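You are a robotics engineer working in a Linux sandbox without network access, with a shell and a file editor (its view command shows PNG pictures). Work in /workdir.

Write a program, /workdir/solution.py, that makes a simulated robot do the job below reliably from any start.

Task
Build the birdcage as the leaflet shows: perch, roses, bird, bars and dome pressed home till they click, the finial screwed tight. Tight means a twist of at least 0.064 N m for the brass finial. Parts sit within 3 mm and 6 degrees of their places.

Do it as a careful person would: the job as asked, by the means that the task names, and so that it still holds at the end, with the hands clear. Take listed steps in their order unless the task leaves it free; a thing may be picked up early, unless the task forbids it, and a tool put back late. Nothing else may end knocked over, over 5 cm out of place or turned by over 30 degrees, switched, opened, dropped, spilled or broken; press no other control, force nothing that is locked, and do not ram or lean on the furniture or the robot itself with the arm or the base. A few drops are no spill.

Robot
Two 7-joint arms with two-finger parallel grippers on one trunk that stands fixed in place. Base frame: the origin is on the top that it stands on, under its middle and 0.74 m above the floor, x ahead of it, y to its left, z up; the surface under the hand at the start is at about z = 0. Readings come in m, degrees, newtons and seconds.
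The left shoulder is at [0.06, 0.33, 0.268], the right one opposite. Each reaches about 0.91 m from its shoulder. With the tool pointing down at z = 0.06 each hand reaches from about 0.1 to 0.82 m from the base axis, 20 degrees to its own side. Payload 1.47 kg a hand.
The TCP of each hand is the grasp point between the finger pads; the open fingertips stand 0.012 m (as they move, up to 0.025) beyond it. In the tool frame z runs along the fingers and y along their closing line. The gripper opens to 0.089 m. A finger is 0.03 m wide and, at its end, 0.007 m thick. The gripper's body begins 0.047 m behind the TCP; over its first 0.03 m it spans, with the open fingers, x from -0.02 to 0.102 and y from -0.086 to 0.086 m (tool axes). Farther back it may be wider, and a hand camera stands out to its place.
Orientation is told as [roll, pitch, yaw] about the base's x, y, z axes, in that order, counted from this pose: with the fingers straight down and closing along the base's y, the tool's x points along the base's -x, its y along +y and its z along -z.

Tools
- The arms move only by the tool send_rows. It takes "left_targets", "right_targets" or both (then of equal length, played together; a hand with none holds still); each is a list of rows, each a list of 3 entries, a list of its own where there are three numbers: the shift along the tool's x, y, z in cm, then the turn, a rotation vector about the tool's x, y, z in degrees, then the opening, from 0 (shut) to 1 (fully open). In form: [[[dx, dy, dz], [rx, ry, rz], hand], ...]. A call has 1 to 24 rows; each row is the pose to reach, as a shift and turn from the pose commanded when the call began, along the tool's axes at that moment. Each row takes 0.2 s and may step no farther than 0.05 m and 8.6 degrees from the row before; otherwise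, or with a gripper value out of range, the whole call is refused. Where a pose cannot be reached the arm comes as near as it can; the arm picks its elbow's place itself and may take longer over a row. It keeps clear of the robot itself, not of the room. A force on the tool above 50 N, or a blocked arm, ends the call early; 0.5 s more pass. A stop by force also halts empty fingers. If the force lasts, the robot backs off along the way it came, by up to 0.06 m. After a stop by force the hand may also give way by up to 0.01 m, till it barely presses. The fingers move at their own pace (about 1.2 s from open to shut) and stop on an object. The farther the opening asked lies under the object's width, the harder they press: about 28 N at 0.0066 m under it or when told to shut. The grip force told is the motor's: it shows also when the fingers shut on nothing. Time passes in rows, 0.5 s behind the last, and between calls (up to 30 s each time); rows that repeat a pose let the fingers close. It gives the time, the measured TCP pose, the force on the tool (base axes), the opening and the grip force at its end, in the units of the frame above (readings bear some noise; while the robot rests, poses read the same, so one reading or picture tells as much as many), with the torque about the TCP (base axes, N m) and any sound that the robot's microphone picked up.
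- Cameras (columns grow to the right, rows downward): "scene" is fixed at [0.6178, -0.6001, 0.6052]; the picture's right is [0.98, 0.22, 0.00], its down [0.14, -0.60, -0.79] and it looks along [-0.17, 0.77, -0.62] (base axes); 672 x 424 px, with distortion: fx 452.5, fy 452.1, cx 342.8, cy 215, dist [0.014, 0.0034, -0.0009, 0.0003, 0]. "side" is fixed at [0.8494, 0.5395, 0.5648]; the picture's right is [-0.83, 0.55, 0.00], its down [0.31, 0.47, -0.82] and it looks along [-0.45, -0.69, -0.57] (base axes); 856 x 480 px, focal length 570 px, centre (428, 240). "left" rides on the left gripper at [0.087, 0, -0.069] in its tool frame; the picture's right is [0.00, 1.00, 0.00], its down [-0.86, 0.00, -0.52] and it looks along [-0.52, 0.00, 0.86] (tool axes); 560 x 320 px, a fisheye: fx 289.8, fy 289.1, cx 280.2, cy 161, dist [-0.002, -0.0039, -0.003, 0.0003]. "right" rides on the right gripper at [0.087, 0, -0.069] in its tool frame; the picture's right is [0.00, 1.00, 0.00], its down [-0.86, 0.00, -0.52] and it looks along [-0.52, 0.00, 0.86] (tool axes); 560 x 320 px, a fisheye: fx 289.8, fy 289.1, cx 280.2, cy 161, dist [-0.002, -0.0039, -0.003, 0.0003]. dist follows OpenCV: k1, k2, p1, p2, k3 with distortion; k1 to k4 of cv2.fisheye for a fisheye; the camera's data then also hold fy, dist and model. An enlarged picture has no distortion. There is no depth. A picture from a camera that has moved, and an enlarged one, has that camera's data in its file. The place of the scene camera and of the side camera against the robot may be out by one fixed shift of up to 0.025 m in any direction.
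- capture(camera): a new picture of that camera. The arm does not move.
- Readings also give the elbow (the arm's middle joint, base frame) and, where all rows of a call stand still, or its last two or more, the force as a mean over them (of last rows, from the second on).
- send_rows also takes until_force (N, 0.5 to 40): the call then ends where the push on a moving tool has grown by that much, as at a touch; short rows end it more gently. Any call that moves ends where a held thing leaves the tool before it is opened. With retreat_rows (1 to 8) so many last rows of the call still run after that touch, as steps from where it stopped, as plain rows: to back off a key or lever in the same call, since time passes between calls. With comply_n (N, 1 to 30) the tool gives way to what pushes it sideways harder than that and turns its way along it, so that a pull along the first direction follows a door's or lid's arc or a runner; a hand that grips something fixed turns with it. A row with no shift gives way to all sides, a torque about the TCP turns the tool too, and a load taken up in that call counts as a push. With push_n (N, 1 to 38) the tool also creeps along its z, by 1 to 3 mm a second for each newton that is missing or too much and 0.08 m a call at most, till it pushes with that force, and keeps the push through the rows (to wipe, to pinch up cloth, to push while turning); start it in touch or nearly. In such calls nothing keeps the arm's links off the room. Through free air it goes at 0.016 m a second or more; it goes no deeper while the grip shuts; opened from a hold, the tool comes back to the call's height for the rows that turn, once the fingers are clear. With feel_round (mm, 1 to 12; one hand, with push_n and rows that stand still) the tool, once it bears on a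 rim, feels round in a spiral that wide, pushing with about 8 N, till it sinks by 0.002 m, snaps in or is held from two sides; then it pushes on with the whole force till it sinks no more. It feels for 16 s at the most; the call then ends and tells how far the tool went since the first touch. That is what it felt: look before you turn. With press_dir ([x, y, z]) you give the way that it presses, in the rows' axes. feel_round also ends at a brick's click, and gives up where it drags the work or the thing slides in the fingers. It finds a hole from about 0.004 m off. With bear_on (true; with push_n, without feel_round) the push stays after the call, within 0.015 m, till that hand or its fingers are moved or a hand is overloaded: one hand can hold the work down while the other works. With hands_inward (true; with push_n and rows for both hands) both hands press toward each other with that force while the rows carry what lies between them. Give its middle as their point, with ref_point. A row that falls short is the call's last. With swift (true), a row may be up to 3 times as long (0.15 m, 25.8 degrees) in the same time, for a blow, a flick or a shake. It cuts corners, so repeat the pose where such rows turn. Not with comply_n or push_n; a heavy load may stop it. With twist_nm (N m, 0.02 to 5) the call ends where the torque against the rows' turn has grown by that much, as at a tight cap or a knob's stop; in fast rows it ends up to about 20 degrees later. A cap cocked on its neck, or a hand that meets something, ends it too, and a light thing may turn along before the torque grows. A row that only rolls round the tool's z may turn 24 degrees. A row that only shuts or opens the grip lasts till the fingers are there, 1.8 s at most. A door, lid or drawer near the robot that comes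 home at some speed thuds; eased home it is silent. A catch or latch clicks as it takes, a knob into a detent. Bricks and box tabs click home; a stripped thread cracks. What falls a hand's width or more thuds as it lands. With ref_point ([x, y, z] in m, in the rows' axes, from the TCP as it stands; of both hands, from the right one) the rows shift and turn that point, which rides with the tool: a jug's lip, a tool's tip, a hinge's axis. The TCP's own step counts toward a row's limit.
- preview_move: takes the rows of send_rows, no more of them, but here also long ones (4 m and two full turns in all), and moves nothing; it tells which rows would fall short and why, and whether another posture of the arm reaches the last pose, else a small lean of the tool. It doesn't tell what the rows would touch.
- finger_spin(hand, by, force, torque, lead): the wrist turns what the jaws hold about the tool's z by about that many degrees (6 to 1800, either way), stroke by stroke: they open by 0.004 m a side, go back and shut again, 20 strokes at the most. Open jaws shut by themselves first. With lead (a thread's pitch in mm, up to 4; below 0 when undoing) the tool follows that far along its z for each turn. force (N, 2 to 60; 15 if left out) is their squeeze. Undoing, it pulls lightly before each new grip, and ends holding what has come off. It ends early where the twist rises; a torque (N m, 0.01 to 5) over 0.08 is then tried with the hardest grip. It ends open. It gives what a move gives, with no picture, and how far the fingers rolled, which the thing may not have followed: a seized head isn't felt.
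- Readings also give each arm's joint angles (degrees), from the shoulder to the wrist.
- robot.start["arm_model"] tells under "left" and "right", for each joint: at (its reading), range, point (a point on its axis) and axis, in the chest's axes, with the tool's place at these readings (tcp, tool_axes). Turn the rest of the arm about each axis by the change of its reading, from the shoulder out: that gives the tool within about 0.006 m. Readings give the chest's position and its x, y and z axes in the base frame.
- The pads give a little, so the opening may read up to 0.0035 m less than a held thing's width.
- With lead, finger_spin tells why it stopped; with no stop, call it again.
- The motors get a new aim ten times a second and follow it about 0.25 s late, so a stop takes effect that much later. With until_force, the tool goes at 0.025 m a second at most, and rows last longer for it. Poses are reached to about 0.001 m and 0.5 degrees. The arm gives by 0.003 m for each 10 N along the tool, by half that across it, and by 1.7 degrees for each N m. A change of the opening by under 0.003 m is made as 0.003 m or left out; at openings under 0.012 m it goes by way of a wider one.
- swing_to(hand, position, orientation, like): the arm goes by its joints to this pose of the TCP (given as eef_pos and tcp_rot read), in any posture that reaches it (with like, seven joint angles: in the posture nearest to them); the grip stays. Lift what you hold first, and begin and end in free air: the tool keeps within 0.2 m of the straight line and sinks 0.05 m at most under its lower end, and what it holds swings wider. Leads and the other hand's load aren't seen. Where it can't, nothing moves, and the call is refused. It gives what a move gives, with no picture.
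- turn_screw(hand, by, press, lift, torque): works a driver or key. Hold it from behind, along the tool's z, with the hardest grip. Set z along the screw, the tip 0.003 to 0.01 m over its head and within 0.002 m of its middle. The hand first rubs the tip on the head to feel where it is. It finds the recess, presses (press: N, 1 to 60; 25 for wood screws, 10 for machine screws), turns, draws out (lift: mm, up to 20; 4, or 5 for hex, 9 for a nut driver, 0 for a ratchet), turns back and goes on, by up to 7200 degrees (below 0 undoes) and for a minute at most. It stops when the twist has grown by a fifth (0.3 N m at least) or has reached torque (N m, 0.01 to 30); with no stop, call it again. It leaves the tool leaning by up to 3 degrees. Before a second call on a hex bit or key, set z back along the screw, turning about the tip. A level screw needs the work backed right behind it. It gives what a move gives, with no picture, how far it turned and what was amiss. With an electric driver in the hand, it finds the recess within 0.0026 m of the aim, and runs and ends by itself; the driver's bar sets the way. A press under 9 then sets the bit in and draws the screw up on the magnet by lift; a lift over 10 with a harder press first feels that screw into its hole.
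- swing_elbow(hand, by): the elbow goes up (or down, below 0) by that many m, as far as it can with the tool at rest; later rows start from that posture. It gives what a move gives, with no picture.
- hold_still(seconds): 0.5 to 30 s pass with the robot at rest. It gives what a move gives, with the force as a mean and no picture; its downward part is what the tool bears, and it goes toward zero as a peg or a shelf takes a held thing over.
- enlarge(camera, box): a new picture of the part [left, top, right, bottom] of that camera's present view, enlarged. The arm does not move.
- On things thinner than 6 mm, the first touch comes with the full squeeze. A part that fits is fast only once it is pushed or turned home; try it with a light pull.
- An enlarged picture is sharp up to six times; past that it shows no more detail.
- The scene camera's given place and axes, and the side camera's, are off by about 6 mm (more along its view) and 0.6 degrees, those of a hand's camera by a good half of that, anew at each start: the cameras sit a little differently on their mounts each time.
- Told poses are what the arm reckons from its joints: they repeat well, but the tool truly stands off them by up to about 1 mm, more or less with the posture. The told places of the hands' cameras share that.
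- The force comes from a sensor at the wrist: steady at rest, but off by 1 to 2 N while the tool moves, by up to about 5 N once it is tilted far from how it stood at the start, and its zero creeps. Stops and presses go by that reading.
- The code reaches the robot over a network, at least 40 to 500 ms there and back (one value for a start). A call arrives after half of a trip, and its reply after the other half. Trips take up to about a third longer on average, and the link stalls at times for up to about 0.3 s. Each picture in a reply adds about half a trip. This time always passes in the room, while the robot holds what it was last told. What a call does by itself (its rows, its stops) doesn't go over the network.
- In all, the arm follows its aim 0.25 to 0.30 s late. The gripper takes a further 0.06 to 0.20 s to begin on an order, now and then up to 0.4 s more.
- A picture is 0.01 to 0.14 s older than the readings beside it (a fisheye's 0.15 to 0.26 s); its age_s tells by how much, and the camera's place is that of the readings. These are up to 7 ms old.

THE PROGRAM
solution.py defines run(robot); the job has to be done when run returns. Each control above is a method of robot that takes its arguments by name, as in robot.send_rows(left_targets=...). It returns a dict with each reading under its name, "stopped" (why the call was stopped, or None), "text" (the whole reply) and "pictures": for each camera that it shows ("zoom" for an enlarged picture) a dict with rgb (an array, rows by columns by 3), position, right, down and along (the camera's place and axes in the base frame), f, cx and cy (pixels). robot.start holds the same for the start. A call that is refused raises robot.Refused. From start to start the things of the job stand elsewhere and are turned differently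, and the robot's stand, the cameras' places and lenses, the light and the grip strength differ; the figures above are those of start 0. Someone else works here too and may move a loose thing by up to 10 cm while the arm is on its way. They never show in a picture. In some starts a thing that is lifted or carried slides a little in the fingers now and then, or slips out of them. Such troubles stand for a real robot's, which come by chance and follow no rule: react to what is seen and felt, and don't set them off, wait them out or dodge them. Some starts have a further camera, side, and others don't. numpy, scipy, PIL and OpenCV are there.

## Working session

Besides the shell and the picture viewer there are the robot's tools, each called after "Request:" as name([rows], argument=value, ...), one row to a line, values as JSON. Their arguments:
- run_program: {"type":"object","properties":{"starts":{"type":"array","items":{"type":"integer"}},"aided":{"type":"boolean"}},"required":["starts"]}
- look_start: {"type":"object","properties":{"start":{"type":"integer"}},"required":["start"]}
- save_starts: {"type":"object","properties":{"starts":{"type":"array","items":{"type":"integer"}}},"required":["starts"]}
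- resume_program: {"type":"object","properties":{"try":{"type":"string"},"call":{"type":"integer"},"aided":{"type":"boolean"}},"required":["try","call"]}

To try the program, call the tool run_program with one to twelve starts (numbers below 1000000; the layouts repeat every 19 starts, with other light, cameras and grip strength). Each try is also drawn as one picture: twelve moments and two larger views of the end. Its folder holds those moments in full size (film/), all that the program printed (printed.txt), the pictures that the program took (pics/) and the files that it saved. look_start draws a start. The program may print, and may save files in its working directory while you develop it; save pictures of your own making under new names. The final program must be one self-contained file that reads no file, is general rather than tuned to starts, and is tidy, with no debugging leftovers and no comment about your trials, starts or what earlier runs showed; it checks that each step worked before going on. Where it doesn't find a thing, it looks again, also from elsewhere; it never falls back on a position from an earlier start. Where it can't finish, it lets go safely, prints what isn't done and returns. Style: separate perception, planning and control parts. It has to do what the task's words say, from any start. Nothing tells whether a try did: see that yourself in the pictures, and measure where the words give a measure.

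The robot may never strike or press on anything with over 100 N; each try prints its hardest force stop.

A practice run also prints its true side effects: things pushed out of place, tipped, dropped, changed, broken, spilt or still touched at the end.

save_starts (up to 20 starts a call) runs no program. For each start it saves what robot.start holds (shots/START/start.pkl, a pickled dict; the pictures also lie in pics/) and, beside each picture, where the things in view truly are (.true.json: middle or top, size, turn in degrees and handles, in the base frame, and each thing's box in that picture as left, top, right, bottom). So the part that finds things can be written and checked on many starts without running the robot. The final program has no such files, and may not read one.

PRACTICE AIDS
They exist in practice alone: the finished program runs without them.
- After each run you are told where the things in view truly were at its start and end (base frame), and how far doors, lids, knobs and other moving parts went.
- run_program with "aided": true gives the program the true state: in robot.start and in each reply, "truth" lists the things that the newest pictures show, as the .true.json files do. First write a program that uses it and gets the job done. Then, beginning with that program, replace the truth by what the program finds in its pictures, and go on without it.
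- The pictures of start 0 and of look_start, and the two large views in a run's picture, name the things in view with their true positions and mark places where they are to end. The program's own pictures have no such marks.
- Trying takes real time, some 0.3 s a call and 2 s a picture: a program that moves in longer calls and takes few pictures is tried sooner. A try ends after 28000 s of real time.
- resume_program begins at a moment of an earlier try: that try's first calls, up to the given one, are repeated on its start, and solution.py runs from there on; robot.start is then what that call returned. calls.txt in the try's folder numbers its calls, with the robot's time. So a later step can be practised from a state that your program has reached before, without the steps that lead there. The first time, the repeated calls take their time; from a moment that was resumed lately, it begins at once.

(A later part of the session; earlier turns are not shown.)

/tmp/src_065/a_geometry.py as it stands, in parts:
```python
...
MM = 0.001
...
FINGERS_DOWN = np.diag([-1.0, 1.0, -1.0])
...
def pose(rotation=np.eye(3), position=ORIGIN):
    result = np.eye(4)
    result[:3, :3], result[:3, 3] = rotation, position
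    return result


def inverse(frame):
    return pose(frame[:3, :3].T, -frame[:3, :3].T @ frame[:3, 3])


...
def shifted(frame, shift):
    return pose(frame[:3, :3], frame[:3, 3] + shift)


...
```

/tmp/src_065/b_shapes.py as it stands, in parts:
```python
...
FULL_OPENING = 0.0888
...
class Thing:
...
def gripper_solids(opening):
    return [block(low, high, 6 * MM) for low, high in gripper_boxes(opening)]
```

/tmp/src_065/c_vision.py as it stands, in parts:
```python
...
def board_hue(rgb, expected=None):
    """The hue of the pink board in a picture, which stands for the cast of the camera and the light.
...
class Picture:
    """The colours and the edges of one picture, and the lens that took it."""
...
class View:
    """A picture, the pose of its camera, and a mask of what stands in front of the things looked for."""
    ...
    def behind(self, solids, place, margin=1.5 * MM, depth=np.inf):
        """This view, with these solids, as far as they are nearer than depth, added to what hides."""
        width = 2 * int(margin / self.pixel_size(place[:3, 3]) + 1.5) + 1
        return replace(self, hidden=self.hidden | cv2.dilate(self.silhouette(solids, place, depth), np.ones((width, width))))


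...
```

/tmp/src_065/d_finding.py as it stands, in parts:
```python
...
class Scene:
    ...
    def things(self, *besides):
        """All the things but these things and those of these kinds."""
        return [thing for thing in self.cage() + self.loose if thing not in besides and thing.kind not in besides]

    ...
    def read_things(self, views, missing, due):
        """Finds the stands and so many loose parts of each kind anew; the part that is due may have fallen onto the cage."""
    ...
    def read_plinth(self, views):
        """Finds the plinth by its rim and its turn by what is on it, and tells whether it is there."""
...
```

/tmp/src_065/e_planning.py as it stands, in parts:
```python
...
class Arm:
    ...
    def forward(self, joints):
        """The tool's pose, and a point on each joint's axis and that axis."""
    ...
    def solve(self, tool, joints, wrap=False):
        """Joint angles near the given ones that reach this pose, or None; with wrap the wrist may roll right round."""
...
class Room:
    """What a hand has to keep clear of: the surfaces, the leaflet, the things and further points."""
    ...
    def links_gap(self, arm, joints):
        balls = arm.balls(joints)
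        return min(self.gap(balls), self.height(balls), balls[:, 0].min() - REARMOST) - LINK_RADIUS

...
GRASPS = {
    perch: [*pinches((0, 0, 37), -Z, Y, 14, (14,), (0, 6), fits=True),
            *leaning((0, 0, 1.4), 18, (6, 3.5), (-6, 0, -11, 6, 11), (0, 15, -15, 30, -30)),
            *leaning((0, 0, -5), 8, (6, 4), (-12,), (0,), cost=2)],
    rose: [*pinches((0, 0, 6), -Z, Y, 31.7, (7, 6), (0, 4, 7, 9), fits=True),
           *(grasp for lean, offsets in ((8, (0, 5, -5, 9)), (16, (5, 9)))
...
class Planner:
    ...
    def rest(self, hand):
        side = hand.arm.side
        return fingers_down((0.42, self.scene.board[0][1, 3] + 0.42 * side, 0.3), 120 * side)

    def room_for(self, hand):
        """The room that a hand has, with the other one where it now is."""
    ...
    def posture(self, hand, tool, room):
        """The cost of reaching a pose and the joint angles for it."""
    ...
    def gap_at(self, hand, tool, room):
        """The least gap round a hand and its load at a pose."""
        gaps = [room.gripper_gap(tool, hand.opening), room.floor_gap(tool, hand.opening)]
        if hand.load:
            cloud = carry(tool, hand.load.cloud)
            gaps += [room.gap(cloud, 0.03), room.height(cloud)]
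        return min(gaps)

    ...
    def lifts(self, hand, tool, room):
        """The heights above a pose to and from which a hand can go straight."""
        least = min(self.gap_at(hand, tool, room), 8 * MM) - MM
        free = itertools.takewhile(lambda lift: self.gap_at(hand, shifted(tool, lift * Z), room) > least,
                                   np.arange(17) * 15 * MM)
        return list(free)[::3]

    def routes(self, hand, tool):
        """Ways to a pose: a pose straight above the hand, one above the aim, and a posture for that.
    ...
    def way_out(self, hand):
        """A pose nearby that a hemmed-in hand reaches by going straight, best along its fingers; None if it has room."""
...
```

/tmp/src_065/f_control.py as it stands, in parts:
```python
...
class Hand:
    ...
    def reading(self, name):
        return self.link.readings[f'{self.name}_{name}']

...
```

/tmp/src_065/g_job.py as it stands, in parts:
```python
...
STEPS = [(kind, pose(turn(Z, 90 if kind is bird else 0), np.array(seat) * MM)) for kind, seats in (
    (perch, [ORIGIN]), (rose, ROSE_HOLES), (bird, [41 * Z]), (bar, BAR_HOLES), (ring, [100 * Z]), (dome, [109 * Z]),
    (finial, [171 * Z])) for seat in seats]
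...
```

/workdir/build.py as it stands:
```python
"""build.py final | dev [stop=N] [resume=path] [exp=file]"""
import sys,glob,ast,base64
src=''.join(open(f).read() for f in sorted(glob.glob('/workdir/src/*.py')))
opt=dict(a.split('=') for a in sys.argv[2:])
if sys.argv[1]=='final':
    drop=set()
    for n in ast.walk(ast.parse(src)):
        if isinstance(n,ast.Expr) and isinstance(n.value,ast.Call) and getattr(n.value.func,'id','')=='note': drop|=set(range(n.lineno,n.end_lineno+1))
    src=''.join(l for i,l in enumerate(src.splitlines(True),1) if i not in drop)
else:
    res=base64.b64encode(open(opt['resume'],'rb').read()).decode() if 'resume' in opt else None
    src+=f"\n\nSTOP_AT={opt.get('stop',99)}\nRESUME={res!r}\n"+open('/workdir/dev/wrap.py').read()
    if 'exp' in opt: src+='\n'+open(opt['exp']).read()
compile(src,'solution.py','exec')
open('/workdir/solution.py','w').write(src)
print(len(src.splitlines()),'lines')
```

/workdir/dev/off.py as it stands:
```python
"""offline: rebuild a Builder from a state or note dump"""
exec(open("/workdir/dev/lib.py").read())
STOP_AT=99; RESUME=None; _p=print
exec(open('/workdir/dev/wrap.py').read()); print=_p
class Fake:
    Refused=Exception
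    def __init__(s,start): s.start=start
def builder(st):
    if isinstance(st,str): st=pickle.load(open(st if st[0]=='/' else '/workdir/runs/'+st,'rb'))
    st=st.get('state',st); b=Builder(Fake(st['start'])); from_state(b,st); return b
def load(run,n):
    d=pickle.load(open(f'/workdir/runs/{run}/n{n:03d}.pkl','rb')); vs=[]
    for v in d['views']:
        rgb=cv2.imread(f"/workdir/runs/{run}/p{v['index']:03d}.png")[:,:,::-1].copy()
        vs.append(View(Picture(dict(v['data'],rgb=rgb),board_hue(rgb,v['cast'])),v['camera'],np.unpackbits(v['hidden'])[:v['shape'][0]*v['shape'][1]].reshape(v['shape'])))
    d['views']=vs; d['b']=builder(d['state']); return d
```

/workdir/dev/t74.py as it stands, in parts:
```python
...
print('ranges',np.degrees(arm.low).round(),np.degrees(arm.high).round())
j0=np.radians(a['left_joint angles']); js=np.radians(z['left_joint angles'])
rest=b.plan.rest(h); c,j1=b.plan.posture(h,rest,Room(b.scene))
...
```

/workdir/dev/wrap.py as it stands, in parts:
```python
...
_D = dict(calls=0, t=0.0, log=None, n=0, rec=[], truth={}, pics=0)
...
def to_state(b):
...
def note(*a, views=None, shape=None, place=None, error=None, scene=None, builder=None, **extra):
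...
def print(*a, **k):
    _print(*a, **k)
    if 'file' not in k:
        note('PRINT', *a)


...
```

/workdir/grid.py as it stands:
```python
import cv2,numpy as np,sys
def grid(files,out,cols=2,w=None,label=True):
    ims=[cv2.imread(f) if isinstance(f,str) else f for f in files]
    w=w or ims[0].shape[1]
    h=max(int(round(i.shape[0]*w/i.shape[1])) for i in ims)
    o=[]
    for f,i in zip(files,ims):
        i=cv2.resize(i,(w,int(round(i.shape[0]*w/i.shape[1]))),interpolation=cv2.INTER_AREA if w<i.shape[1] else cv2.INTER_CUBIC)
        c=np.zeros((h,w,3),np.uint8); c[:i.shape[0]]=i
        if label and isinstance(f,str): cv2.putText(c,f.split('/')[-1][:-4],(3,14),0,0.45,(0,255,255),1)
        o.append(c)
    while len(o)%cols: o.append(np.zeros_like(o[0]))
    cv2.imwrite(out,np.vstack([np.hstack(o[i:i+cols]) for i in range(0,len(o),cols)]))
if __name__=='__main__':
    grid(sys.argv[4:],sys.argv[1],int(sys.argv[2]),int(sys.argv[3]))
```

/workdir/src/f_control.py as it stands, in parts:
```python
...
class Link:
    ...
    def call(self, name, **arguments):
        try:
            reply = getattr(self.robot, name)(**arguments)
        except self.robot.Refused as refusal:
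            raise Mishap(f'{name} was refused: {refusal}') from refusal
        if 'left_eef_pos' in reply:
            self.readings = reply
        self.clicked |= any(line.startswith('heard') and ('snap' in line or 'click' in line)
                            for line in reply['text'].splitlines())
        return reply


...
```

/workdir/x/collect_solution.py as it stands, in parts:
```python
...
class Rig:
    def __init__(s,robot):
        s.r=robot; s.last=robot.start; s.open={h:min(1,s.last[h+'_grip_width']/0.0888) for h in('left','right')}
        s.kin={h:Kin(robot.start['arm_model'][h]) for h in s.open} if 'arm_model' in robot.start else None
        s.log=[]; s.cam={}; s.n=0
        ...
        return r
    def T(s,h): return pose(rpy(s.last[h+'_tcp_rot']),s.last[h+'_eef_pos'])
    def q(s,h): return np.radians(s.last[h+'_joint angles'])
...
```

View /tmp/b.png

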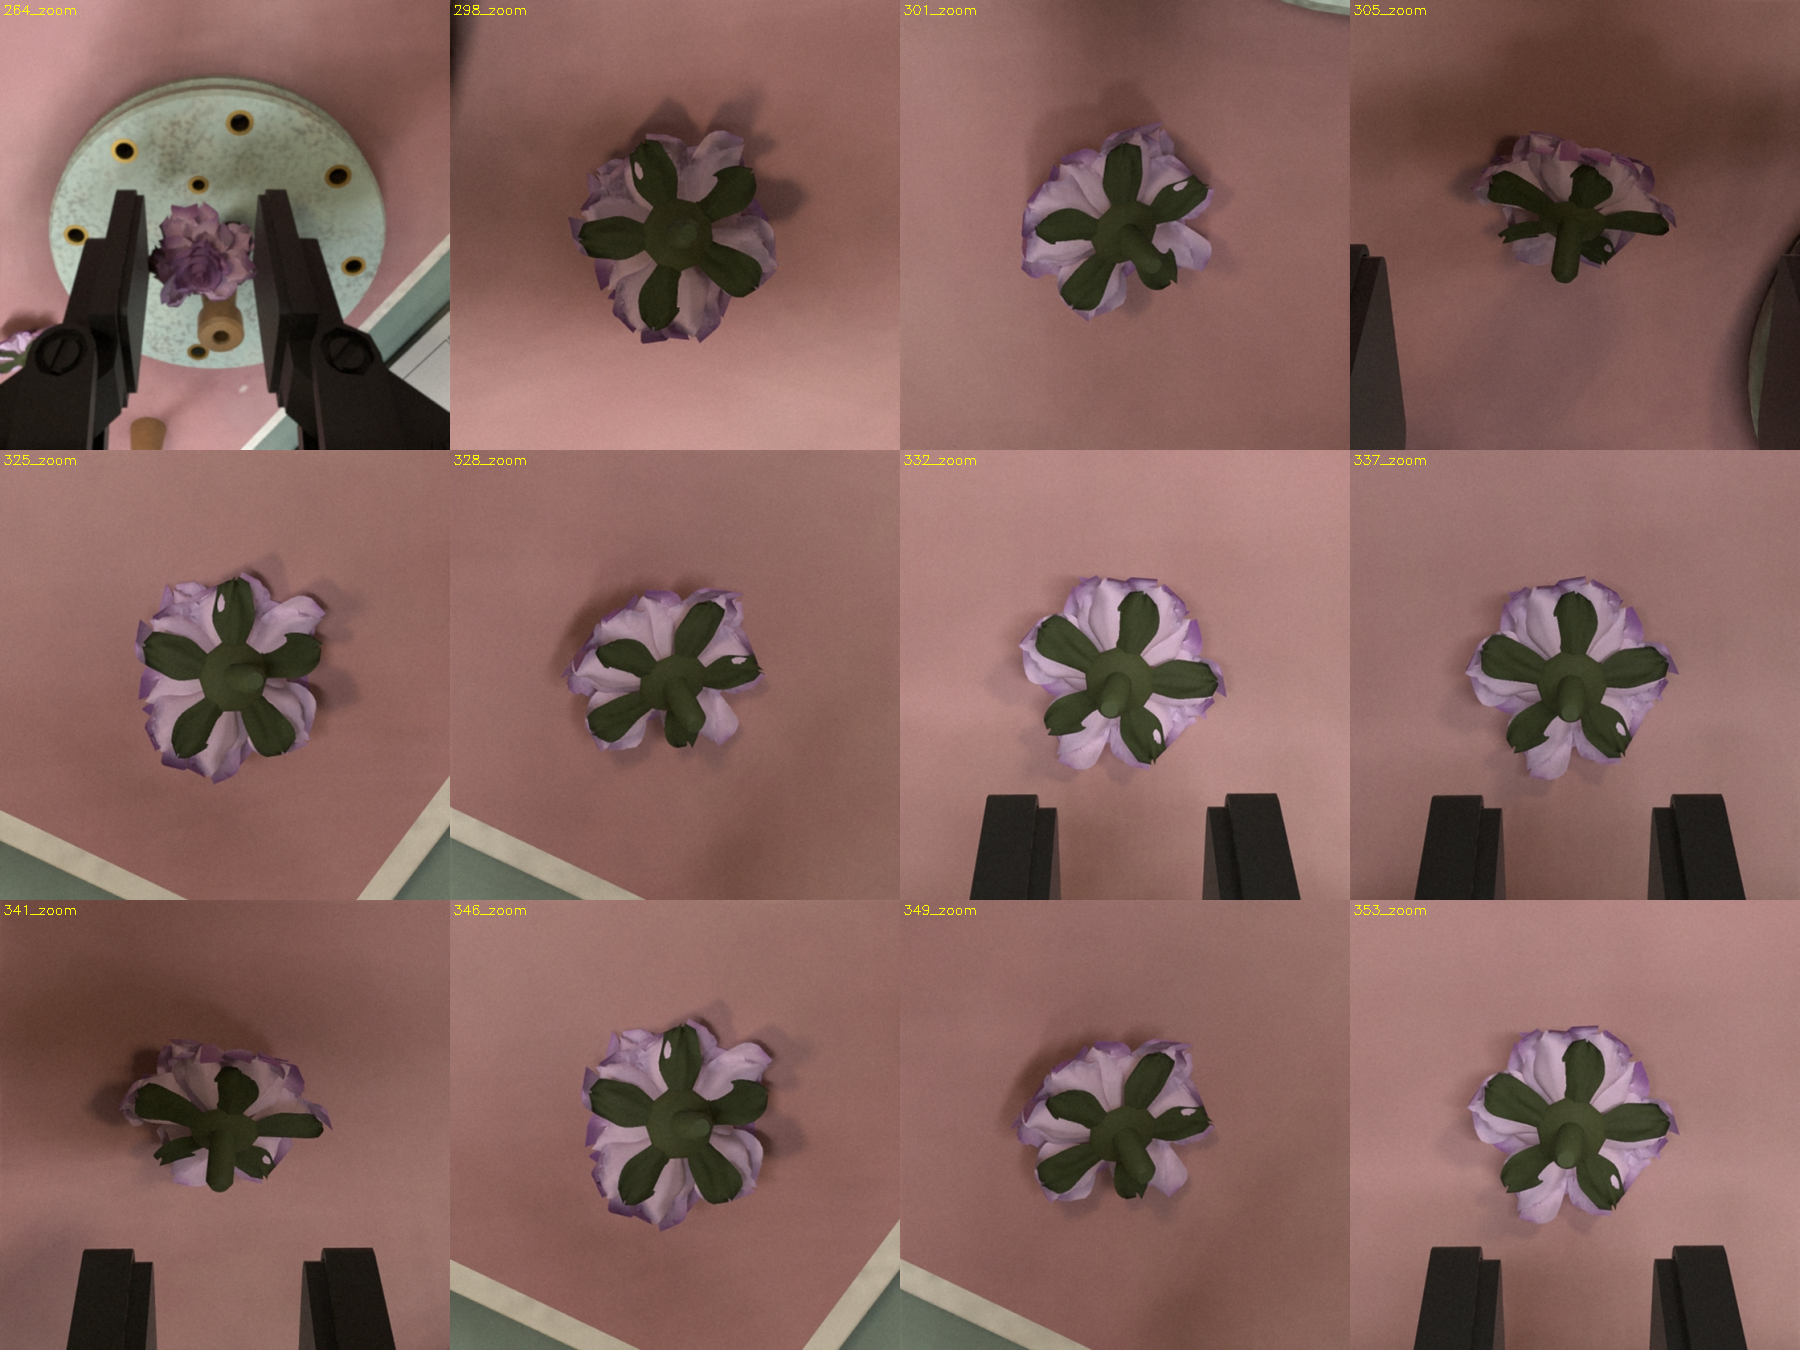

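```bash
cd /workdir; grep -n -A75 "def read_things" src/d_finding.py | head -130; grep -E "step|survey" runs/066_start203/log.txt | head; cat runs/065_start203/pics/187_left.json; echo; sed -n 80,175p dev/wrap.py
```

```text
452:    def read_things(self, views, missing, due):
453-        """Finds the stands and so many loose parts of each kind anew; the part that is due may have fallen onto the cage."""
454-        stands = self.find(stand, views, TABLE, stand.count, self.cage()) + [
455-            thing for thing in self.of_kind(stand) if thing.score > SURE]
456-        stands = [thing for thing in distinct(stands) if not self.on_plinth(thing.middle[:2])]
457-        seats = [pose(position=thing.place[:3, 3]) for thing in stands]
458-        earlier, self.loose = self.loose + [Thing(due.kind, shifted(self.plinth.place @ due.place, 2 * MM * Z))], []
459-        for kind in (ring, dome, bird, rose, finial, perch, bar):
460-            guesses = [thing.place for thing in earlier if thing.kind is kind] + (seats if kind in (perch, bar) else [])
461-            guesses += slanting_rings(self.plinth.place[:3, 3], views) if kind is due.kind is ring else []
462-            if missing[kind]:
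463-                self.loose += self.find(kind, views, TABLE, missing[kind], self.things(), guesses)
464-        lying = [thing.cloud for thing in self.of_kind(perch) + self.of_kind(finial) if abs(thing.place[2, 2]) < 0.9]
465-        self.loose += [thing for thing in stands
466-                       if all(np.linalg.norm((cloud - thing.middle)[:, :2], axis=1).min() > 4 * MM for cloud in lying)]
467-
468-    def cage_turned(self, place, views, step):
469-        """The plinth's pose, turned about its axis to where the free holes and the coloured parts show best."""
470-        seats = [thing.place[:3, 3] / MM for thing in self.built]
471-        free = [hole for hole in PLINTH_HOLES if not any(np.allclose(hole[0], seat) for seat in seats)]
472-        holes = [Shape(PLINTH_BODY, [hole], True) for hole in free]
473-
474-        def likeness(turned):
475-            return (sum(edge_share(hole, turned, view, 1.5 * MM) for hole in holes for view in views) / len(views)
476-                    + sum(3 * colour_share(thing.kind, turned @ thing.place, views)
477-                          for thing in self.built if thing.kind in (rose, bird)))
478-
479-        return max((place @ pose(turn(Z, angle)) for angle in range(0, 360, step)), key=likeness)
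480-
481-    def read_plinth(self, views):
482-        """Finds the plinth by its rim and its turn by what is on it, and tells whether it is there."""
483-        found = self.best_fit(plinth, [self.plinth.place], views, self.cage()[1:]) if self.plinth else None
484-        if found is None or found.score < SURE:
485-            found = next(iter(self.find(plinth, views, TABLE, 1, [])), None)
486-        if found is None or found.score < 0.25:
487-            return False
488-        view = min(sharpest(views, found.cloud), key=lambda view: view.pixel_size(found.middle))
489-        start = pose(axes(Z, (self.plinth or found).place[:3, 0]), (*found.place[:2, 3], PLINTH_TOP))
490-        place = fit(PLINTH, start, [view], spread((5, 5, 0.01), 0.01), 8 * MM).place
491-        self.plinth = Thing(plinth, self.cage_turned(place, [view], 3), found.score)
492-        return True
493-
494-    def find_again(self, thing, view):
495-        """Looks for a loose thing round its place in a close view, and tells whether it is there."""
496-        found = self.find(thing.kind, [view], area_round(thing.middle, 0.03), 1, self.things(thing), [thing.place], 0.6)
497-        if found:
498-            thing.place, thing.score = found[0].place, found[0].score
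499-        return bool(found) or self.refit(thing, [view], 0.6)      # a hand's shadow can take a thing's colour away
500-
501-    def refit(self, thing, views, enough=0.3):
502-        """Sets a loose thing's place by close views, and tells whether the last of them bears that out."""
503-        views = [self.screened(view, thing.kind, thing.middle, self.things(thing)) for view in views]
504-        if thing.kind is rose:
505-            found = self.lying_rose(thing.middle[:2], views[-3:])
506-            there = found.score > enough and rose_marks(views[-1], thing.middle) is not None
507-            thing.place = self.unsunk(rose, found.place) if there else thing.place
508-            return there
509-        shape = thing.kind.shape
510-        place = fit(telling(thing.kind), thing.place, views[-3:], leeway_of(thing.kind, thing.place), 5 * MM).place
511-        result = fit(shape, place, views[-1:], spread((1, 1, 0.1), 0.1), 2 * MM)
512-        if result.score > enough:
513-            thing.place = self.unsunk(thing.kind, result.place)
514-        return result.score > enough
515-
516-    def refit_cage(self, views, host):
517-        """Sets the plinth's place by close views of a host, and tells whether they bear that out."""
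518-        place = self.plinth.place
519-        top = carry(place, host.cloud)[:, 2].max()
520-        for thing in self.things():
521-            if np.linalg.norm(thing.middle - self.plinth.middle) < 0.2 and thing.cloud[:, 2].max() > top + 3 * MM:
522-                views = [view.behind(thing.kind.shape.solids, thing.place) for view in views]
523-        result = fit_round(host, place, views, spread((4, 4, 1), (0.2, 0.2, 4)), 8 * MM)
524-        note('sight', result.score, twist_to(place, result.place) / spread(1, 1), views=views, shape=host, place=result.place)
525-        if result.score > 0.5:
526-            self.plinth.place = result.place
527-        return result.score > 0.5
   0    0.0     1 step 0
  55   80.0    24 survey [003]
  55   80.0    24 step 0 surveyed
 125  229.3    31 step 1
 173  330.0    43 step 2
 245  476.2    62 step 3
{"position": [0.458, 0.0173, 0.3761], "right": [-1.0, -0.0041, 0.0026], "down": [-0.0041, 1.0, 0.0035], "along": [-0.0026, 0.0035, -1.0], "f": 289.8, "cx": 280.2, "cy": 161.0, "fy": 289.1, "dist": [-0.002, -0.0039, -0.003, 0.0003], "model": "fisheye", "age_s": 0.223}
        top = max(im.shape[0] for im in ims)
        ims = [cv2.copyMakeBorder(im, 0, top - im.shape[0], 0, 0, cv2.BORDER_CONSTANT) for im in ims]
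        cv2.imwrite(f"n{_D['n']:03d}_{a[0]}.jpg", np.vstack([np.hstack(ims[:3]), np.hstack(ims[3:])]) if len(ims) == 6 else np.hstack(ims))
        pickle.dump(dict(views=[_packed(v) for v in views], place=place, error=error, text=a, truth=dict(_D['truth']),
                         state=to_state(_D['builder'])), open(f"n{_D['n']:03d}.pkl", 'wb'))
    text = ' '.join(f'{x:.4g}' if isinstance(x, float) else str(np.round(x, 2) if isinstance(x, np.ndarray) and np.abs(x).max() > 1.01 else x) for x in a)
    print(f"{_D['calls']:4d} {_D['t']:6.1f} {time.process_time():5.0f} {text}{tag}", file=_D['log'], flush=True)
    if scene:
        for t in scene.things():
            print('       ', t.kind.name, f'{t.score:.2f}', (t.middle / MM).round(1), t.place[:3, 2].round(2), file=_D['log'], flush=True)
    if builder:
        pickle.dump(to_state(builder), open(f"state_{_D['calls']:04d}.pkl", 'wb'))
        if len(builder.scene.built) >= STOP_AT and builder.scene.known:
            raise _Stop


class _Robot:
    def __init__(self, robot, start):
        self._robot, self.start, self.Refused = robot, start, robot.Refused

    def __getattr__(self, name):
        def call(**k):
            _D['calls'] += 1
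            r = getattr(self._robot, name)(**k)
            _D['t'] = r.get('time_s', _D['t'])
            for p in r.get('pictures', {}).values():
                _D['pics'] += 1
                p['index'] = _D['pics']
                cv2.imwrite(f"p{_D['pics']:03d}.png", p['rgb'][:, :, ::-1])
            if r.get('truth'):
                _D['truth'] = {i: t for i, t in enumerate(r['truth'])}
            heard = [l for l in r['text'].splitlines() if l.startswith('heard')]
            if heard or r.get('stopped') or name == 'finger_spin':
                note('   ', name, r.get('stopped'), heard, r['text'] if name == 'finger_spin' else '')
            return r
        return call


_print = print


def print(*a, **k):
    _print(*a, **k)
    if 'file' not in k:
        note('PRINT', *a)


def run(robot):
    _D['log'] = open('log.txt', 'w')
    import faulthandler, resource
    faulthandler.enable(_D['log'])
    note('limits', resource.getrlimit(resource.RLIMIT_AS), resource.getrlimit(resource.RLIMIT_DATA), resource.getrlimit(resource.RLIMIT_CPU), cv2.__version__)
    state = RESUME and pickle.loads(base64.b64decode(RESUME))
    _D['start'] = state['start'] if state else robot.start
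    _D['calls'] = state['call'] if state else 0
    b = _D['builder'] = Builder(_Robot(robot, _D['start']))
    if state:
        from_state(b, state)
    try:
        if 'experiment' in globals():
            experiment(b)
        else:
            b.build()
    except _Stop:
        pass
    except Exception:
        print(traceback.format_exc()[-1500:])
    print('built', len(b.scene.built), 'time', round(_D['t']), 'cpu', round(time.process_time()), 'MB', resource.getrusage(resource.RUSAGE_SELF).ru_maxrss // 1024)
```

```bash
cd /workdir; cat > dev/re203.py <<'E'
exec(open('/workdir/dev/off.py').read())
import json,glob
def told(j): return pose(np.array([j['right'],j['down'],j['along']]).T,j['position'])
def views_of(run,nums,fix,casts):
    out=[]; side=None
    for n in nums:
        f=glob.glob(f'/workdir/runs/{run}/pics/{n:03d}_*.json')[0]; j=json.load(open(f))
        nm=f.split('_')[-1][:-5]; side=nm if nm!='zoom' else side
        rgb=cv2.imread(f[:-4]+'png')[:,:,::-1].copy()
        pic=Picture(dict(j,rgb=rgb),board_hue(rgb,casts[side]))
        T=told(j); T[:3,:3]=Rotation.from_matrix(T[:3,:3]).as_matrix()
        cam=T@fix[side]; h=b.hands[side=='right']
        out.append(View(pic,cam,np.zeros(pic.size[::-1],np.uint8)).behind(gripper_solids(FULL_OPENING)[:8],cam@inverse(h.eye),.5*MM))
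    return out
d=pickle.load(open('/workdir/runs/066_start203/n003.pkl','rb'))
fix={}
for side,v in (('left',d['views'][0]),('right',d['views'][9])):
    T=told(v['data']); T[:3,:3]=Rotation.from_matrix(T[:3,:3]).as_matrix(); fix[side]=inverse(T)@v['camera']
b=builder('066_start203/state_0125.pkl')
casts={h.name:h.cast for h in b.hands}
if __name__=='__main__':
    vs=views_of('065_start203',[187,188,189,192,193,194,197,198,199,205,206,207,210,211,212,215,216,217],fix,casts)
    s=b.scene; print(s.read_plinth(vs))
    placed=[t.kind for t in s.built]
    s.read_things(vs,{k:k.count-placed.count(k) for k,_ in STEPS},Thing(*STEPS[len(s.built)]))
    for t in s.things(): print(t.kind.name,round(t.score,2),(t.middle/MM).round(1),t.place[:3,2].round(2))
    pickle.dump(to_state.__call__(b) if _D.update(start=b.link.robot.start) is None else 0,open('/tmp/st203.pkl','wb'))
E
python3 dev/re203.py
```

```text
True
plinth 0.9 [379.7  -0.2  19.5] [-0. -0.  1.]
perch 0.0 [379.7  -0.2  43.5] [-0. -0.  1.]
ring 0.63 [ 474.3 -204.8   24.2] [-0.01 -0.    1.  ]
dome 0.75 [429.9 202.4  51.6] [-0.01  0.01  1.  ]
bird 0.62 [547.1 -29.9  23.7] [-0.23 -0.9  -0.38]
rose 0.72 [419.7  95.2  20.9] [ 0.  0. -1.]
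rose 0.61 [299.6 182.3  27. ] [0. 0. 1.]
finial 0.61 [265.6 290.   13.5] [ 0. -0.  1.]
bar 0.64 [344.5 258.9  75.6] [0. 0. 1.]
bar 0.64 [344.3 124.   75.2] [ 0. -0.  1.]
bar 0.64 [ 344.2 -170.8   75. ] [ 0. -0.  1.]
bar 0.62 [344.3 169.3  75.1] [ 0. -0.  1.]
bar 0.6 [344.6 214.4  75.2] [ 0.01 -0.    1.  ]
bar 0.59 [ 344.3 -216.1   75.3] [ 0. -0.  1.]
bar 0.54 [ 343.9 -260.3   75.3] [ 0. -0.  1.]
bar 0.52 [ 344.1 -125.6   75.2] [ 0. -0.  1.]
stand 0.47 [523.6 -86.3  18. ] [-0.  0.  1.]
stand 0.46 [ 345.  -261.    18.1] [-0. -0.  1.]
stand 0.45 [344.8 214.3  18. ] [-0. -0.  1.]
stand 0.44 [524.5  54.1  18. ] [-0. -0.  1.]
stand 0.44 [344.6 259.1  18.1] [-0. -0.  1.]
stand 0.43 [525.2 -15.6  18. ] [-0.  0.  1.]
stand 0.43 [344.6 124.3  18. ] [-0.  0.  1.]
stand 0.43 [ 344.9 -126.    18.1] [-0. -0.  1.]
stand 0.41 [ 345.  -170.8   18. ] [-0. -0.  1.]
stand 0.41 [ 344.8 -216.    18. ] [-0.  0.  1.]
stand 0.4 [524.8 116.5  18. ] [-0.  0.  1.]
stand 0.4 [344.6 169.5  18. ] [-0.  0.  1.]
```

```bash
cd /workdir; cat > /tmp/t.py <<'E'
__name__='x'
exec(open('/workdir/dev/re203.py').read())
b=builder('/tmp/st203.pkl'); s=b.scene; p=b.plan
s.loose=[t for t in s.loose if t.kind is not rose]; s.built.append(Thing(*STEPS[1]))
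L,R=b.hands
def put(h,tool,joints,w):
    r=b.link.readings
    r[h.name+'_eef_pos']=tool[:3,3].tolist(); r[h.name+'_tcp_rot']=Rotation.from_matrix(tool[:3,:3]@FINGERS_DOWN).as_euler('xyz',degrees=True).tolist()
    r[h.name+'_joint angles']=np.degrees(joints).tolist(); r[h.name+'_grip_width']=w; h.aim=tool
room=Room(s)
put(R,p.rest(R),p.posture(R,p.rest(R),room)[1],0.0437)
for n in (325,328,332,337,341,346,349,353):
    j=json.load(open(f'/workdir/runs/065_start203/pics/{n}_zoom.json')); T=told(j); T[:3,:3]=Rotation.from_matrix(T[:3,:3]).as_matrix()
    tool=T@fix['left']@inverse(L.eye); c,jn=p.posture(L,tool,room)
    print(n,tool[:3,3],tool[:3,2],tool[:3,0],round(c,2),np.degrees(jn).round())
print(np.degrees(L.arm.low),np.degrees(L.arm.high))
put(L,tool,jn,0.004)
g=GRASPS[rose][-1]
L.load,L.held_by=Thing(rose,inverse(g.tool)),g
room=p.room_for(L)
print('gap',p.gap_at(L,tool,room),room.links_gap(L.arm,jn),'lifts',p.lifts(L,tool,room))
print([None if (x:=L.arm.solve(shifted(tool,r*Z),jn)) is None else np.degrees(x).round() for r in p.lifts(L,tool,room)])
print('way out',p.way_out(L))
print(len(list(p.routes(L,p.rest(L)))))
print(s.board, s.leaflet)
E
python3 /tmp/t.py
```

```text
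Traceback (most recent call last):
  File "/tmp/t.py", line 2, in <module>
    exec(open('/workdir/dev/re203.py').read())
    ~~~~^^^^^^^^^^^^^^^^^^^^^^^^^^^^^^^^^^^^^^
  File "<string>", line 1, in <module>
  File "<string>", line 2, in <module>
  File "<string>", line 7, in <module>
  File "/workdir/src/e_planning.py", line 227, in <module>
    @dataclass
     ^^^^^^^^^
AttributeError: 'NoneType' object has no attribute '__dict__'. Did you mean: '__dir__'?
```

```bash
cd /workdir; sed -i "s/^if __name__=='__main__':/if 'ONLY' not in globals():/" dev/re203.py; sed -i "s/^__name__='x'/ONLY=1/" /tmp/t.py; python3 /tmp/t.py
```

```text
325 [0.5192 0.2794 0.1427] [-0.0003 -0.002  -1.    ] [-0.865  -0.5017  0.0013] 0.34 [  41.    6.  -36.  126.    5.   49. -147.]
328 [0.5196 0.2794 0.1431] [-0.0002 -0.0004 -1.    ] [ 0.4997 -0.8662  0.0003] 0.17 [ 41.   6. -36. 126.   5.  49. -57.]
332 [0.4805 0.2755 0.0859] [ 0.5239  0.0688 -0.849 ] [0.8438 0.0941 0.5283] 1.79 [  51.    1.  -52.  148. -101.    3.  106.]
337 [0.4805 0.2867 0.0863] [ 0.5261 -0.0682 -0.8477] [ 0.8417 -0.1005  0.5305] 1.62 [ 24.   1. -21. 163. -10. -15.   6.]
341 [0.519  0.2817 0.0959] [-0.0022 -0.0008 -1.    ] [ 1.     -0.0025 -0.0022] 0.21 [ 41.  12. -35. 129.  10.  42.  -2.]
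346 [0.5195 0.2807 0.1425] [-0.0006  0.0021 -1.    ] [-0.8647 -0.5022 -0.0005] 0.34 [  41.    6.  -36.  126.    4.   49. -147.]
349 [0.5191 0.2803 0.143 ] [-0.0042 -0.0007 -1.    ] [ 0.5029 -0.8643 -0.0015] 0.17 [ 41.   6. -36. 126.   5.  50. -57.]
353 [0.4798 0.2813 0.0858] [ 0.5288  0.0008 -0.8487] [0.8487 0.0018 0.5288] 2.43 [  36.    4.  -39.  142. -128.   -5.  128.]
[-169. -110. -169.    3. -169.  -89. -169.] [169. 112. 169. 175. 169. 172. 169.]
gap 0.027310803876777135 0.033104380375330505 lifts [np.float64(0.0), np.float64(0.045), np.float64(0.09), np.float64(0.135), np.float64(0.18), np.float64(0.225)]
[array([  36.,    4.,  -39.,  142., -128.,   -5.,  128.]), array([ 59., -18., -62., 154., -80.,  13.,  71.]), array([ 16., -20., -14., 158., -34.,  10.,  34.]), array([ 168.,   28., -159.,  156.,   14.,   18.,   -1.]), array([ 164.,   33., -156.,  151.,   18.,   28.,   -5.]), array([ 160.,   37., -155.,  145.,   20.,   38.,   -8.])]
way out None
8
(array([[ 0.   , -1.   ,  0.   ,  0.429],
       [ 1.   ,  0.   ,  0.   ,  0.   ],
       [ 0.   ,  0.   ,  1.   ,  0.   ],
       [ 0.   ,  0.   ,  0.   ,  1.   ]]), array([0.329, 0.14 ])) (array([0.   , 0.259]), np.float64(-0.2099999999999998), np.float64(0.20800000000000057))
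```

```bash
cd /workdir; cat >> /tmp/t.py <<'E'
_D['start']=b.link.robot.start; _D['calls']=316
L.asked=0.0; R.asked=0.0437
pickle.dump(to_state(b),open('/tmp/st203b.pkl','wb'))
E
python3 /tmp/t.py >/dev/null; cat > /tmp/e203.py <<'E'
def experiment(b):
    b.link.readings = b.link.robot._robot.start
    for h in b.hands:
        h.aim = h.pose
        print(h.name, h.pose[:3, 3], h.pose[:3, 2], np.degrees(h.joints), h.reading('elbow'), h.opening)
    note('step', 2, builder=b)
E
python3 build.py dev resume=/tmp/st203b.pkl exp=/tmp/e203.py
```

```text
2547 lines
```

Request:
resume_program(try="065_start203", call=316)

```text
start 203: the program ran to its end; ended at 756 s after 0 calls; force stops 0; side effects: bc rose is still touched; picture: runs/067_start203/film.png
truly, at the start (base frame, m): green cage ring middle [0.475, -0.205, 0.024], turned 90.0 degrees; turned perch middle [0.409, -0.091, 0.019], turned 162.0 degrees; china bluebird middle [0.547, -0.03, 0.021], turned -13.0 degrees; mauve paper rose middle [0.472, -0.107, 0.022], turned -126.0 degrees; mauve paper rose middle [0.299, 0.181, 0.022], turned -161.0 degrees; cage bar middle [0.345, -0.125, 0.076], turned 90.0 degrees; cage bar middle [0.345, -0.17, 0.076], turned 90.0 degrees; cage bar middle [0.345, -0.215, 0.076], turned 90.0 degrees; cage bar middle [0.345, -0.26, 0.076], turned 90.0 degrees; cage bar middle [0.345, 0.125, 0.076], turned 90.0 degrees; cage bar middle [0.345, 0.17, 0.076], turned 90.0 degrees; cage bar middle [0.345, 0.215, 0.076], turned 90.0 degrees; cage bar middle [0.345, 0.26, 0.076], turned 90.0 degrees; wire dome middle [0.43, 0.203, 0.05], turned -62.0 degrees; brass finial middle [0.266, 0.291, 0.014], turned -179.0 degrees; green cage plinth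 middle [0.38, 0.0, 0.02], turned 90.0 degrees
truly, at the end (base frame, m): green cage ring middle [0.475, -0.205, 0.024], turned 90.0 degrees; turned perch middle [0.38, 0.001, 0.043], turned -127.0 degrees; china bluebird middle [0.547, -0.03, 0.021], turned -13.0 degrees; mauve paper rose middle [0.497, 0.329, 0.065], turned -168.0 degrees; mauve paper rose middle [0.401, -0.021, 0.03], turned 126.0 degrees; cage bar middle [0.345, -0.125, 0.076], turned 90.0 degrees; cage bar middle [0.345, -0.17, 0.076], turned 90.0 degrees; cage bar middle [0.345, -0.215, 0.076], turned 90.0 degrees; cage bar middle [0.345, -0.26, 0.076], turned 90.0 degrees; cage bar middle [0.345, 0.125, 0.076], turned 90.0 degrees; cage bar middle [0.345, 0.17, 0.076], turned 90.0 degrees; cage bar middle [0.345, 0.215, 0.076], turned 90.0 degrees; cage bar middle [0.345, 0.26, 0.076], turned 90.0 degrees; wire dome middle [0.43, 0.203, 0.05], turned -62.0 degrees; brass finial middle [0.266, 0.291, 0.014], turned -179.0 degrees; pink project board middle [0.43, 0.0, 0.014], turned 90.0 degrees
left [0.4817 0.3308 0.0904] [ 0.5267 -0.0703 -0.8471] [ -58.5    8.7   49.2  137.1 -152.8   -7.5  134.8] [0.1352, 0.3759, 0.5521] 0.004
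right [ 0.4196 -0.42    0.2999] [ 0.0024  0.0006 -1.    ] [ 36.2 -29.4 -40.3 125.4 -18.9  78.4 -56.5] [-0.008, -0.4219, 0.5431] 0.044
built 2 time 0 cpu 1 MB 118
```

```bash
cd /workdir; cat > /tmp/t2.py <<'E'
exec(open('/workdir/dev/off.py').read())
b=builder('067_start203/state_0316.pkl'); p=b.plan; L,R=b.hands
room=p.room_for(L); tool=L.aim; jn=L.joints
print('gap',p.gap_at(L,tool,room),room.links_gap(L.arm,jn),'lifts',np.round(p.lifts(L,tool,room),3))
for r in p.lifts(L,tool,room):
    x=L.arm.solve(shifted(tool,r*Z),jn); print(r, None if x is None else (np.degrees(x).round(),room.links_gap(L.arm,x)))
print('way out',p.way_out(L))
end=p.posture(L,p.rest(L),room)[1]; print(np.degrees(end).round())
print(len(list(p.routes(L,p.rest(L)))))
for j in np.linspace(jn,end,9):
    t=L.arm.forward(j)[0]; print(np.degrees(j).round(),t[:3,3].round(3),t[:3,2].round(2),round(room.links_gap(L.arm,j),3),round(p.gap_at(L,t,room),3))
E
python3 /tmp/t2.py
```

```text
gap 0.03 0.041359591560776884 lifts [0.    0.045 0.09  0.135 0.18  0.225]
0.0 (array([ -59.,    9.,   49.,  137., -153.,   -7.,  135.]), np.float64(0.04147988314801172))
0.045 (array([ -69.,   -0.,   57.,  136., -140.,  -17.,  124.]), np.float64(0.05))
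0.09 (array([ -63.,   -7.,   49.,  132., -142.,  -26.,  129.]), np.float64(0.0474571634827371))
0.135 (array([ -63.,  -12.,   48.,  127., -144.,  -35.,  134.]), np.float64(0.04802456072283695))
0.18 (array([ -61.,  -14.,   45.,  121., -148.,  -42.,  139.]), np.float64(0.04527267807285126))
0.225 (array([ -59.,  -14.,   43.,  114., -152.,  -49.,  145.]), np.float64(0.042602853433280116))
way out None
[ 37. -29. -41. 125. -19.  79. -56.]
0
[ -58.    9.   49.  137. -153.   -7.  135.] [0.482 0.331 0.09 ] [ 0.53 -0.07 -0.85] 0.041 0.03
[ -47.    4.   38.  136. -136.    3.  111.] [0.546 0.355 0.136] [ 0.68  0.11 -0.72] 0.025 0.03
[ -35.   -1.   27.  134. -119.   14.   87.] [0.59  0.393 0.2  ] [ 0.75  0.32 -0.58] 0.009 0.03
[ -23.   -6.   16.  133. -103.   25.   63.] [0.604 0.434 0.271] [ 0.72  0.52 -0.47] -0.003 0.03
[-11. -10.   4. 131. -86.  36.  39.] [0.587 0.473 0.327] [ 0.6   0.66 -0.45] -0.011 0.03
[  1. -15.  -7. 130. -69.  46.  15.] [0.55  0.501 0.353] [ 0.45  0.71 -0.54] -0.01 0.03
[ 13. -20. -18. 128. -52.  57.  -9.] [0.505 0.505 0.347] [ 0.3   0.62 -0.73] 0.0 0.03
[ 25. -25. -29. 127. -36.  68. -32.] [0.462 0.478 0.322] [ 0.16  0.37 -0.92] 0.016 0.03
[ 37. -29. -41. 125. -19.  79. -56.] [0.42 0.42 0.3 ] [ 0.  0. -1.] 0.033 0.03
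```

```bash
cd /workdir; python3 - <<'E'
import glob,re,collections,numpy as np
n=0;low=collections.Counter();ex=[]
for f in glob.glob('runs/0[3-6]*/log.txt'):
    for l in open(f):
        if ' route ' in l:
            j=re.findall(r'\[([^\]]*)\]',l)[-1].split()
            if len(j)==7:
                n+=1; v=float(j[5])
                if v<25: low[int(v//5*5)]+=1
                if v<12: ex.append((f.split('/')[1],l.split()[0],j))
print(n,sorted(low.items()))
for e in ex[:25]: print(e)
E
grep -l "no way to its aim" runs/*/printed.txt | tr '\n' ' '
```

```text
16767 [(-20, 1), (-15, 1), (-5, 1), (15, 1), (20, 17)]
('031_start93', '343', ['91.', '-35.', '-102.', '158.', '4.', '-11.', '-60.'])
('032_start111', '259', ['50.', '-9.', '-49.', '159.', '-20.', '-5.', '6.'])
('042_start155', '277', ['28.', '8.', '-41.', '151.', '-70.', '-20.', '64.'])
runs/015_start18/printed.txt runs/027_start32/printed.txt runs/027_start33/printed.txt runs/029_start56/printed.txt runs/030_start66/printed.txt runs/035_start114/printed.txt runs/035_start119/printed.txt runs/036_start135/printed.txt runs/042_start147/printed.txt runs/042_start155/printed.txt runs/050_start166/printed.txt runs/053_start166/printed.txt runs/065_start203/printed.txt 
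```

View /workdir/runs/065_start193/film.png

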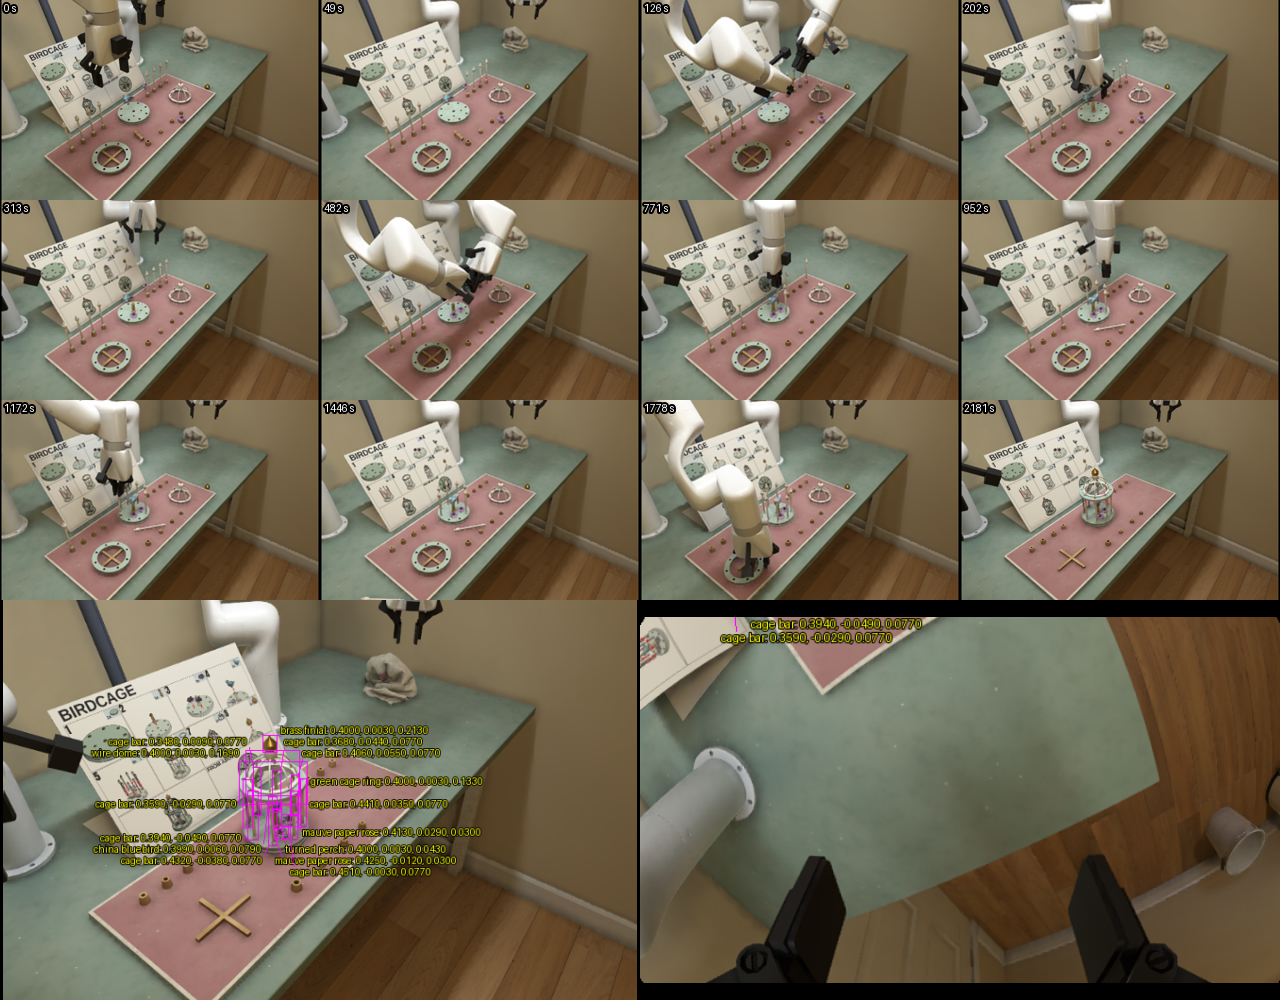

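```bash
cd /workdir; ls runs/065_start193/pics/*_left.png | xargs -n1 basename | tr '\n' ' '; ls runs/065_start193/film; python3 grid.py /tmp/b.png 3 660 $(ls runs/065_start193/film/*.png | tail -7 | head -6)
```

```text
000_left.png 005_left.png 010_left.png 016_left.png 1003_left.png 1008_left.png 1013_left.png 1195_left.png 1201_left.png 1206_left.png 1235_left.png 1240_left.png 1245_left.png 625_left.png 630_left.png 635_left.png 855_left.png 860_left.png 865_left.png 953_left.png 958_left.png 963_left.png 00_0s.png
01_49s.png
02_126s.png
03_202s.png
04_313s.png
05_482s.png
06_771s.png
07_952s.png
08_1172s.png
09_1446s.png
10_1778s.png
11_2181s.png
```

View /tmp/b.png

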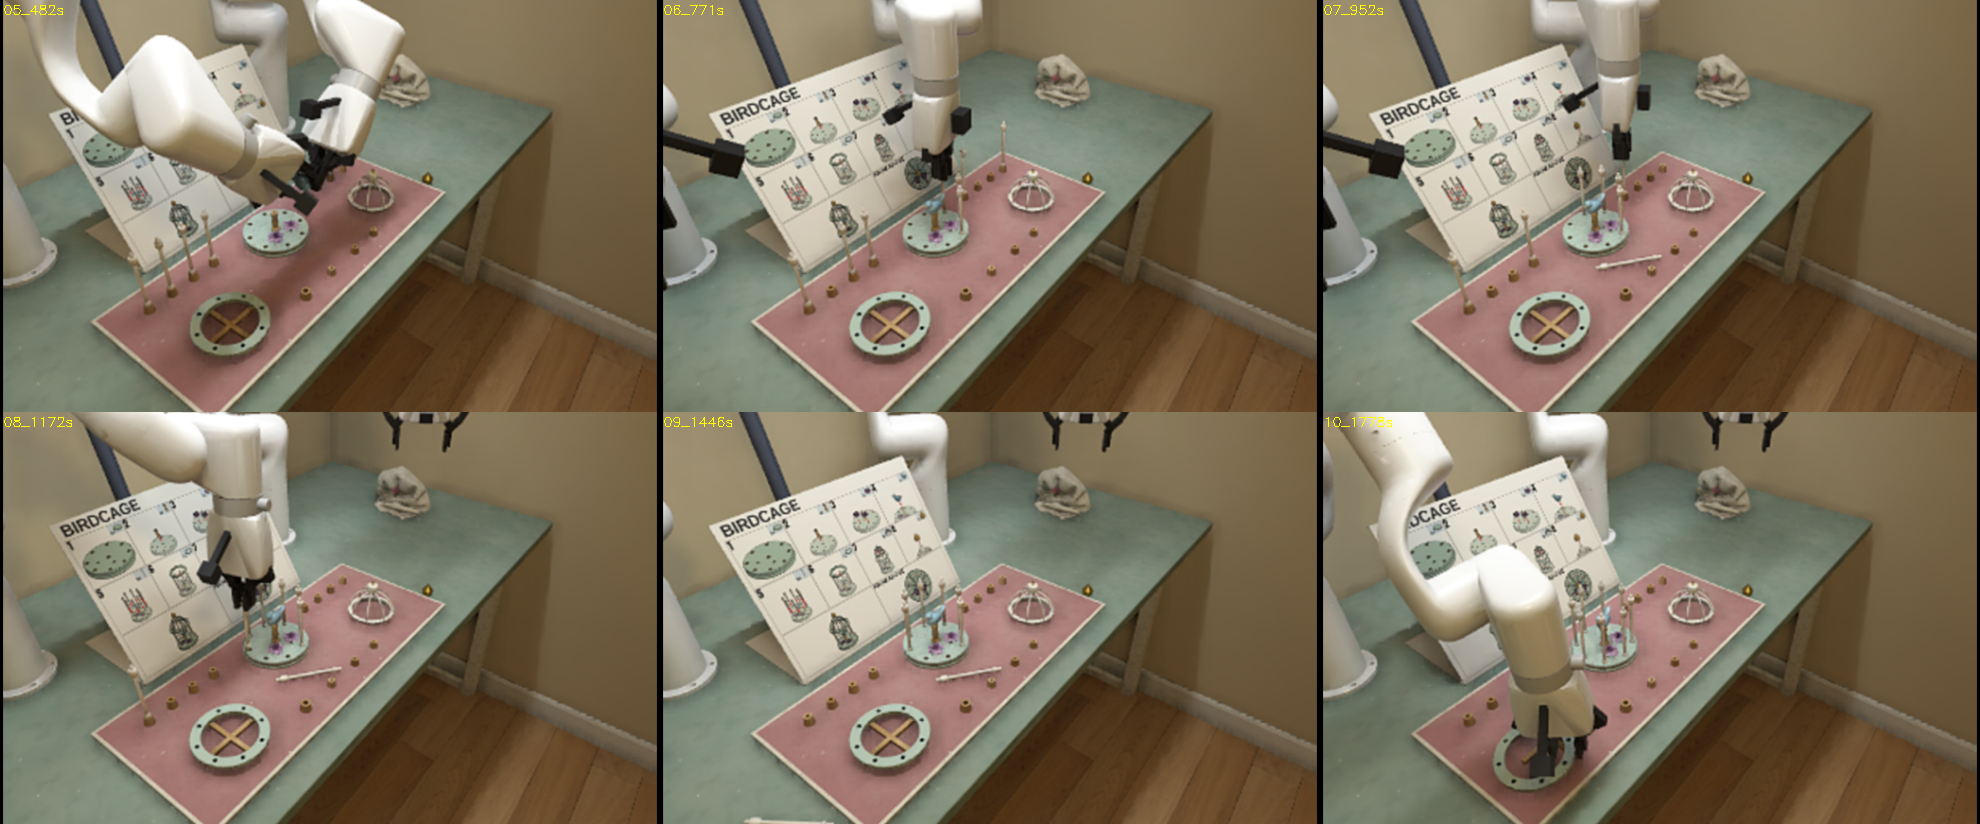

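```bash
cd /workdir/runs/065_start193/pics; F=$(ls *_zoom.png | sort -n | awk -F_ '$1>1035 && $1<1196 || $1>1225 && $1<1236 {print}'); echo $F; cd /workdir; python3 grid.py /tmp/b.png 7 280 $(for f in $F; do echo runs/065_start193/pics/$f; done)
```

```text
1037_zoom.png 1041_zoom.png 1052_zoom.png 1054_zoom.png 1067_zoom.png 1070_zoom.png 1073_zoom.png 1077_zoom.png 1081_zoom.png 1103_zoom.png 1108_zoom.png 1120_zoom.png 1122_zoom.png 1136_zoom.png 1139_zoom.png 1142_zoom.png 1146_zoom.png 1149_zoom.png 1172_zoom.png 1176_zoom.png 1183_zoom.png 1187_zoom.png 1190_zoom.png 1226_zoom.png
```

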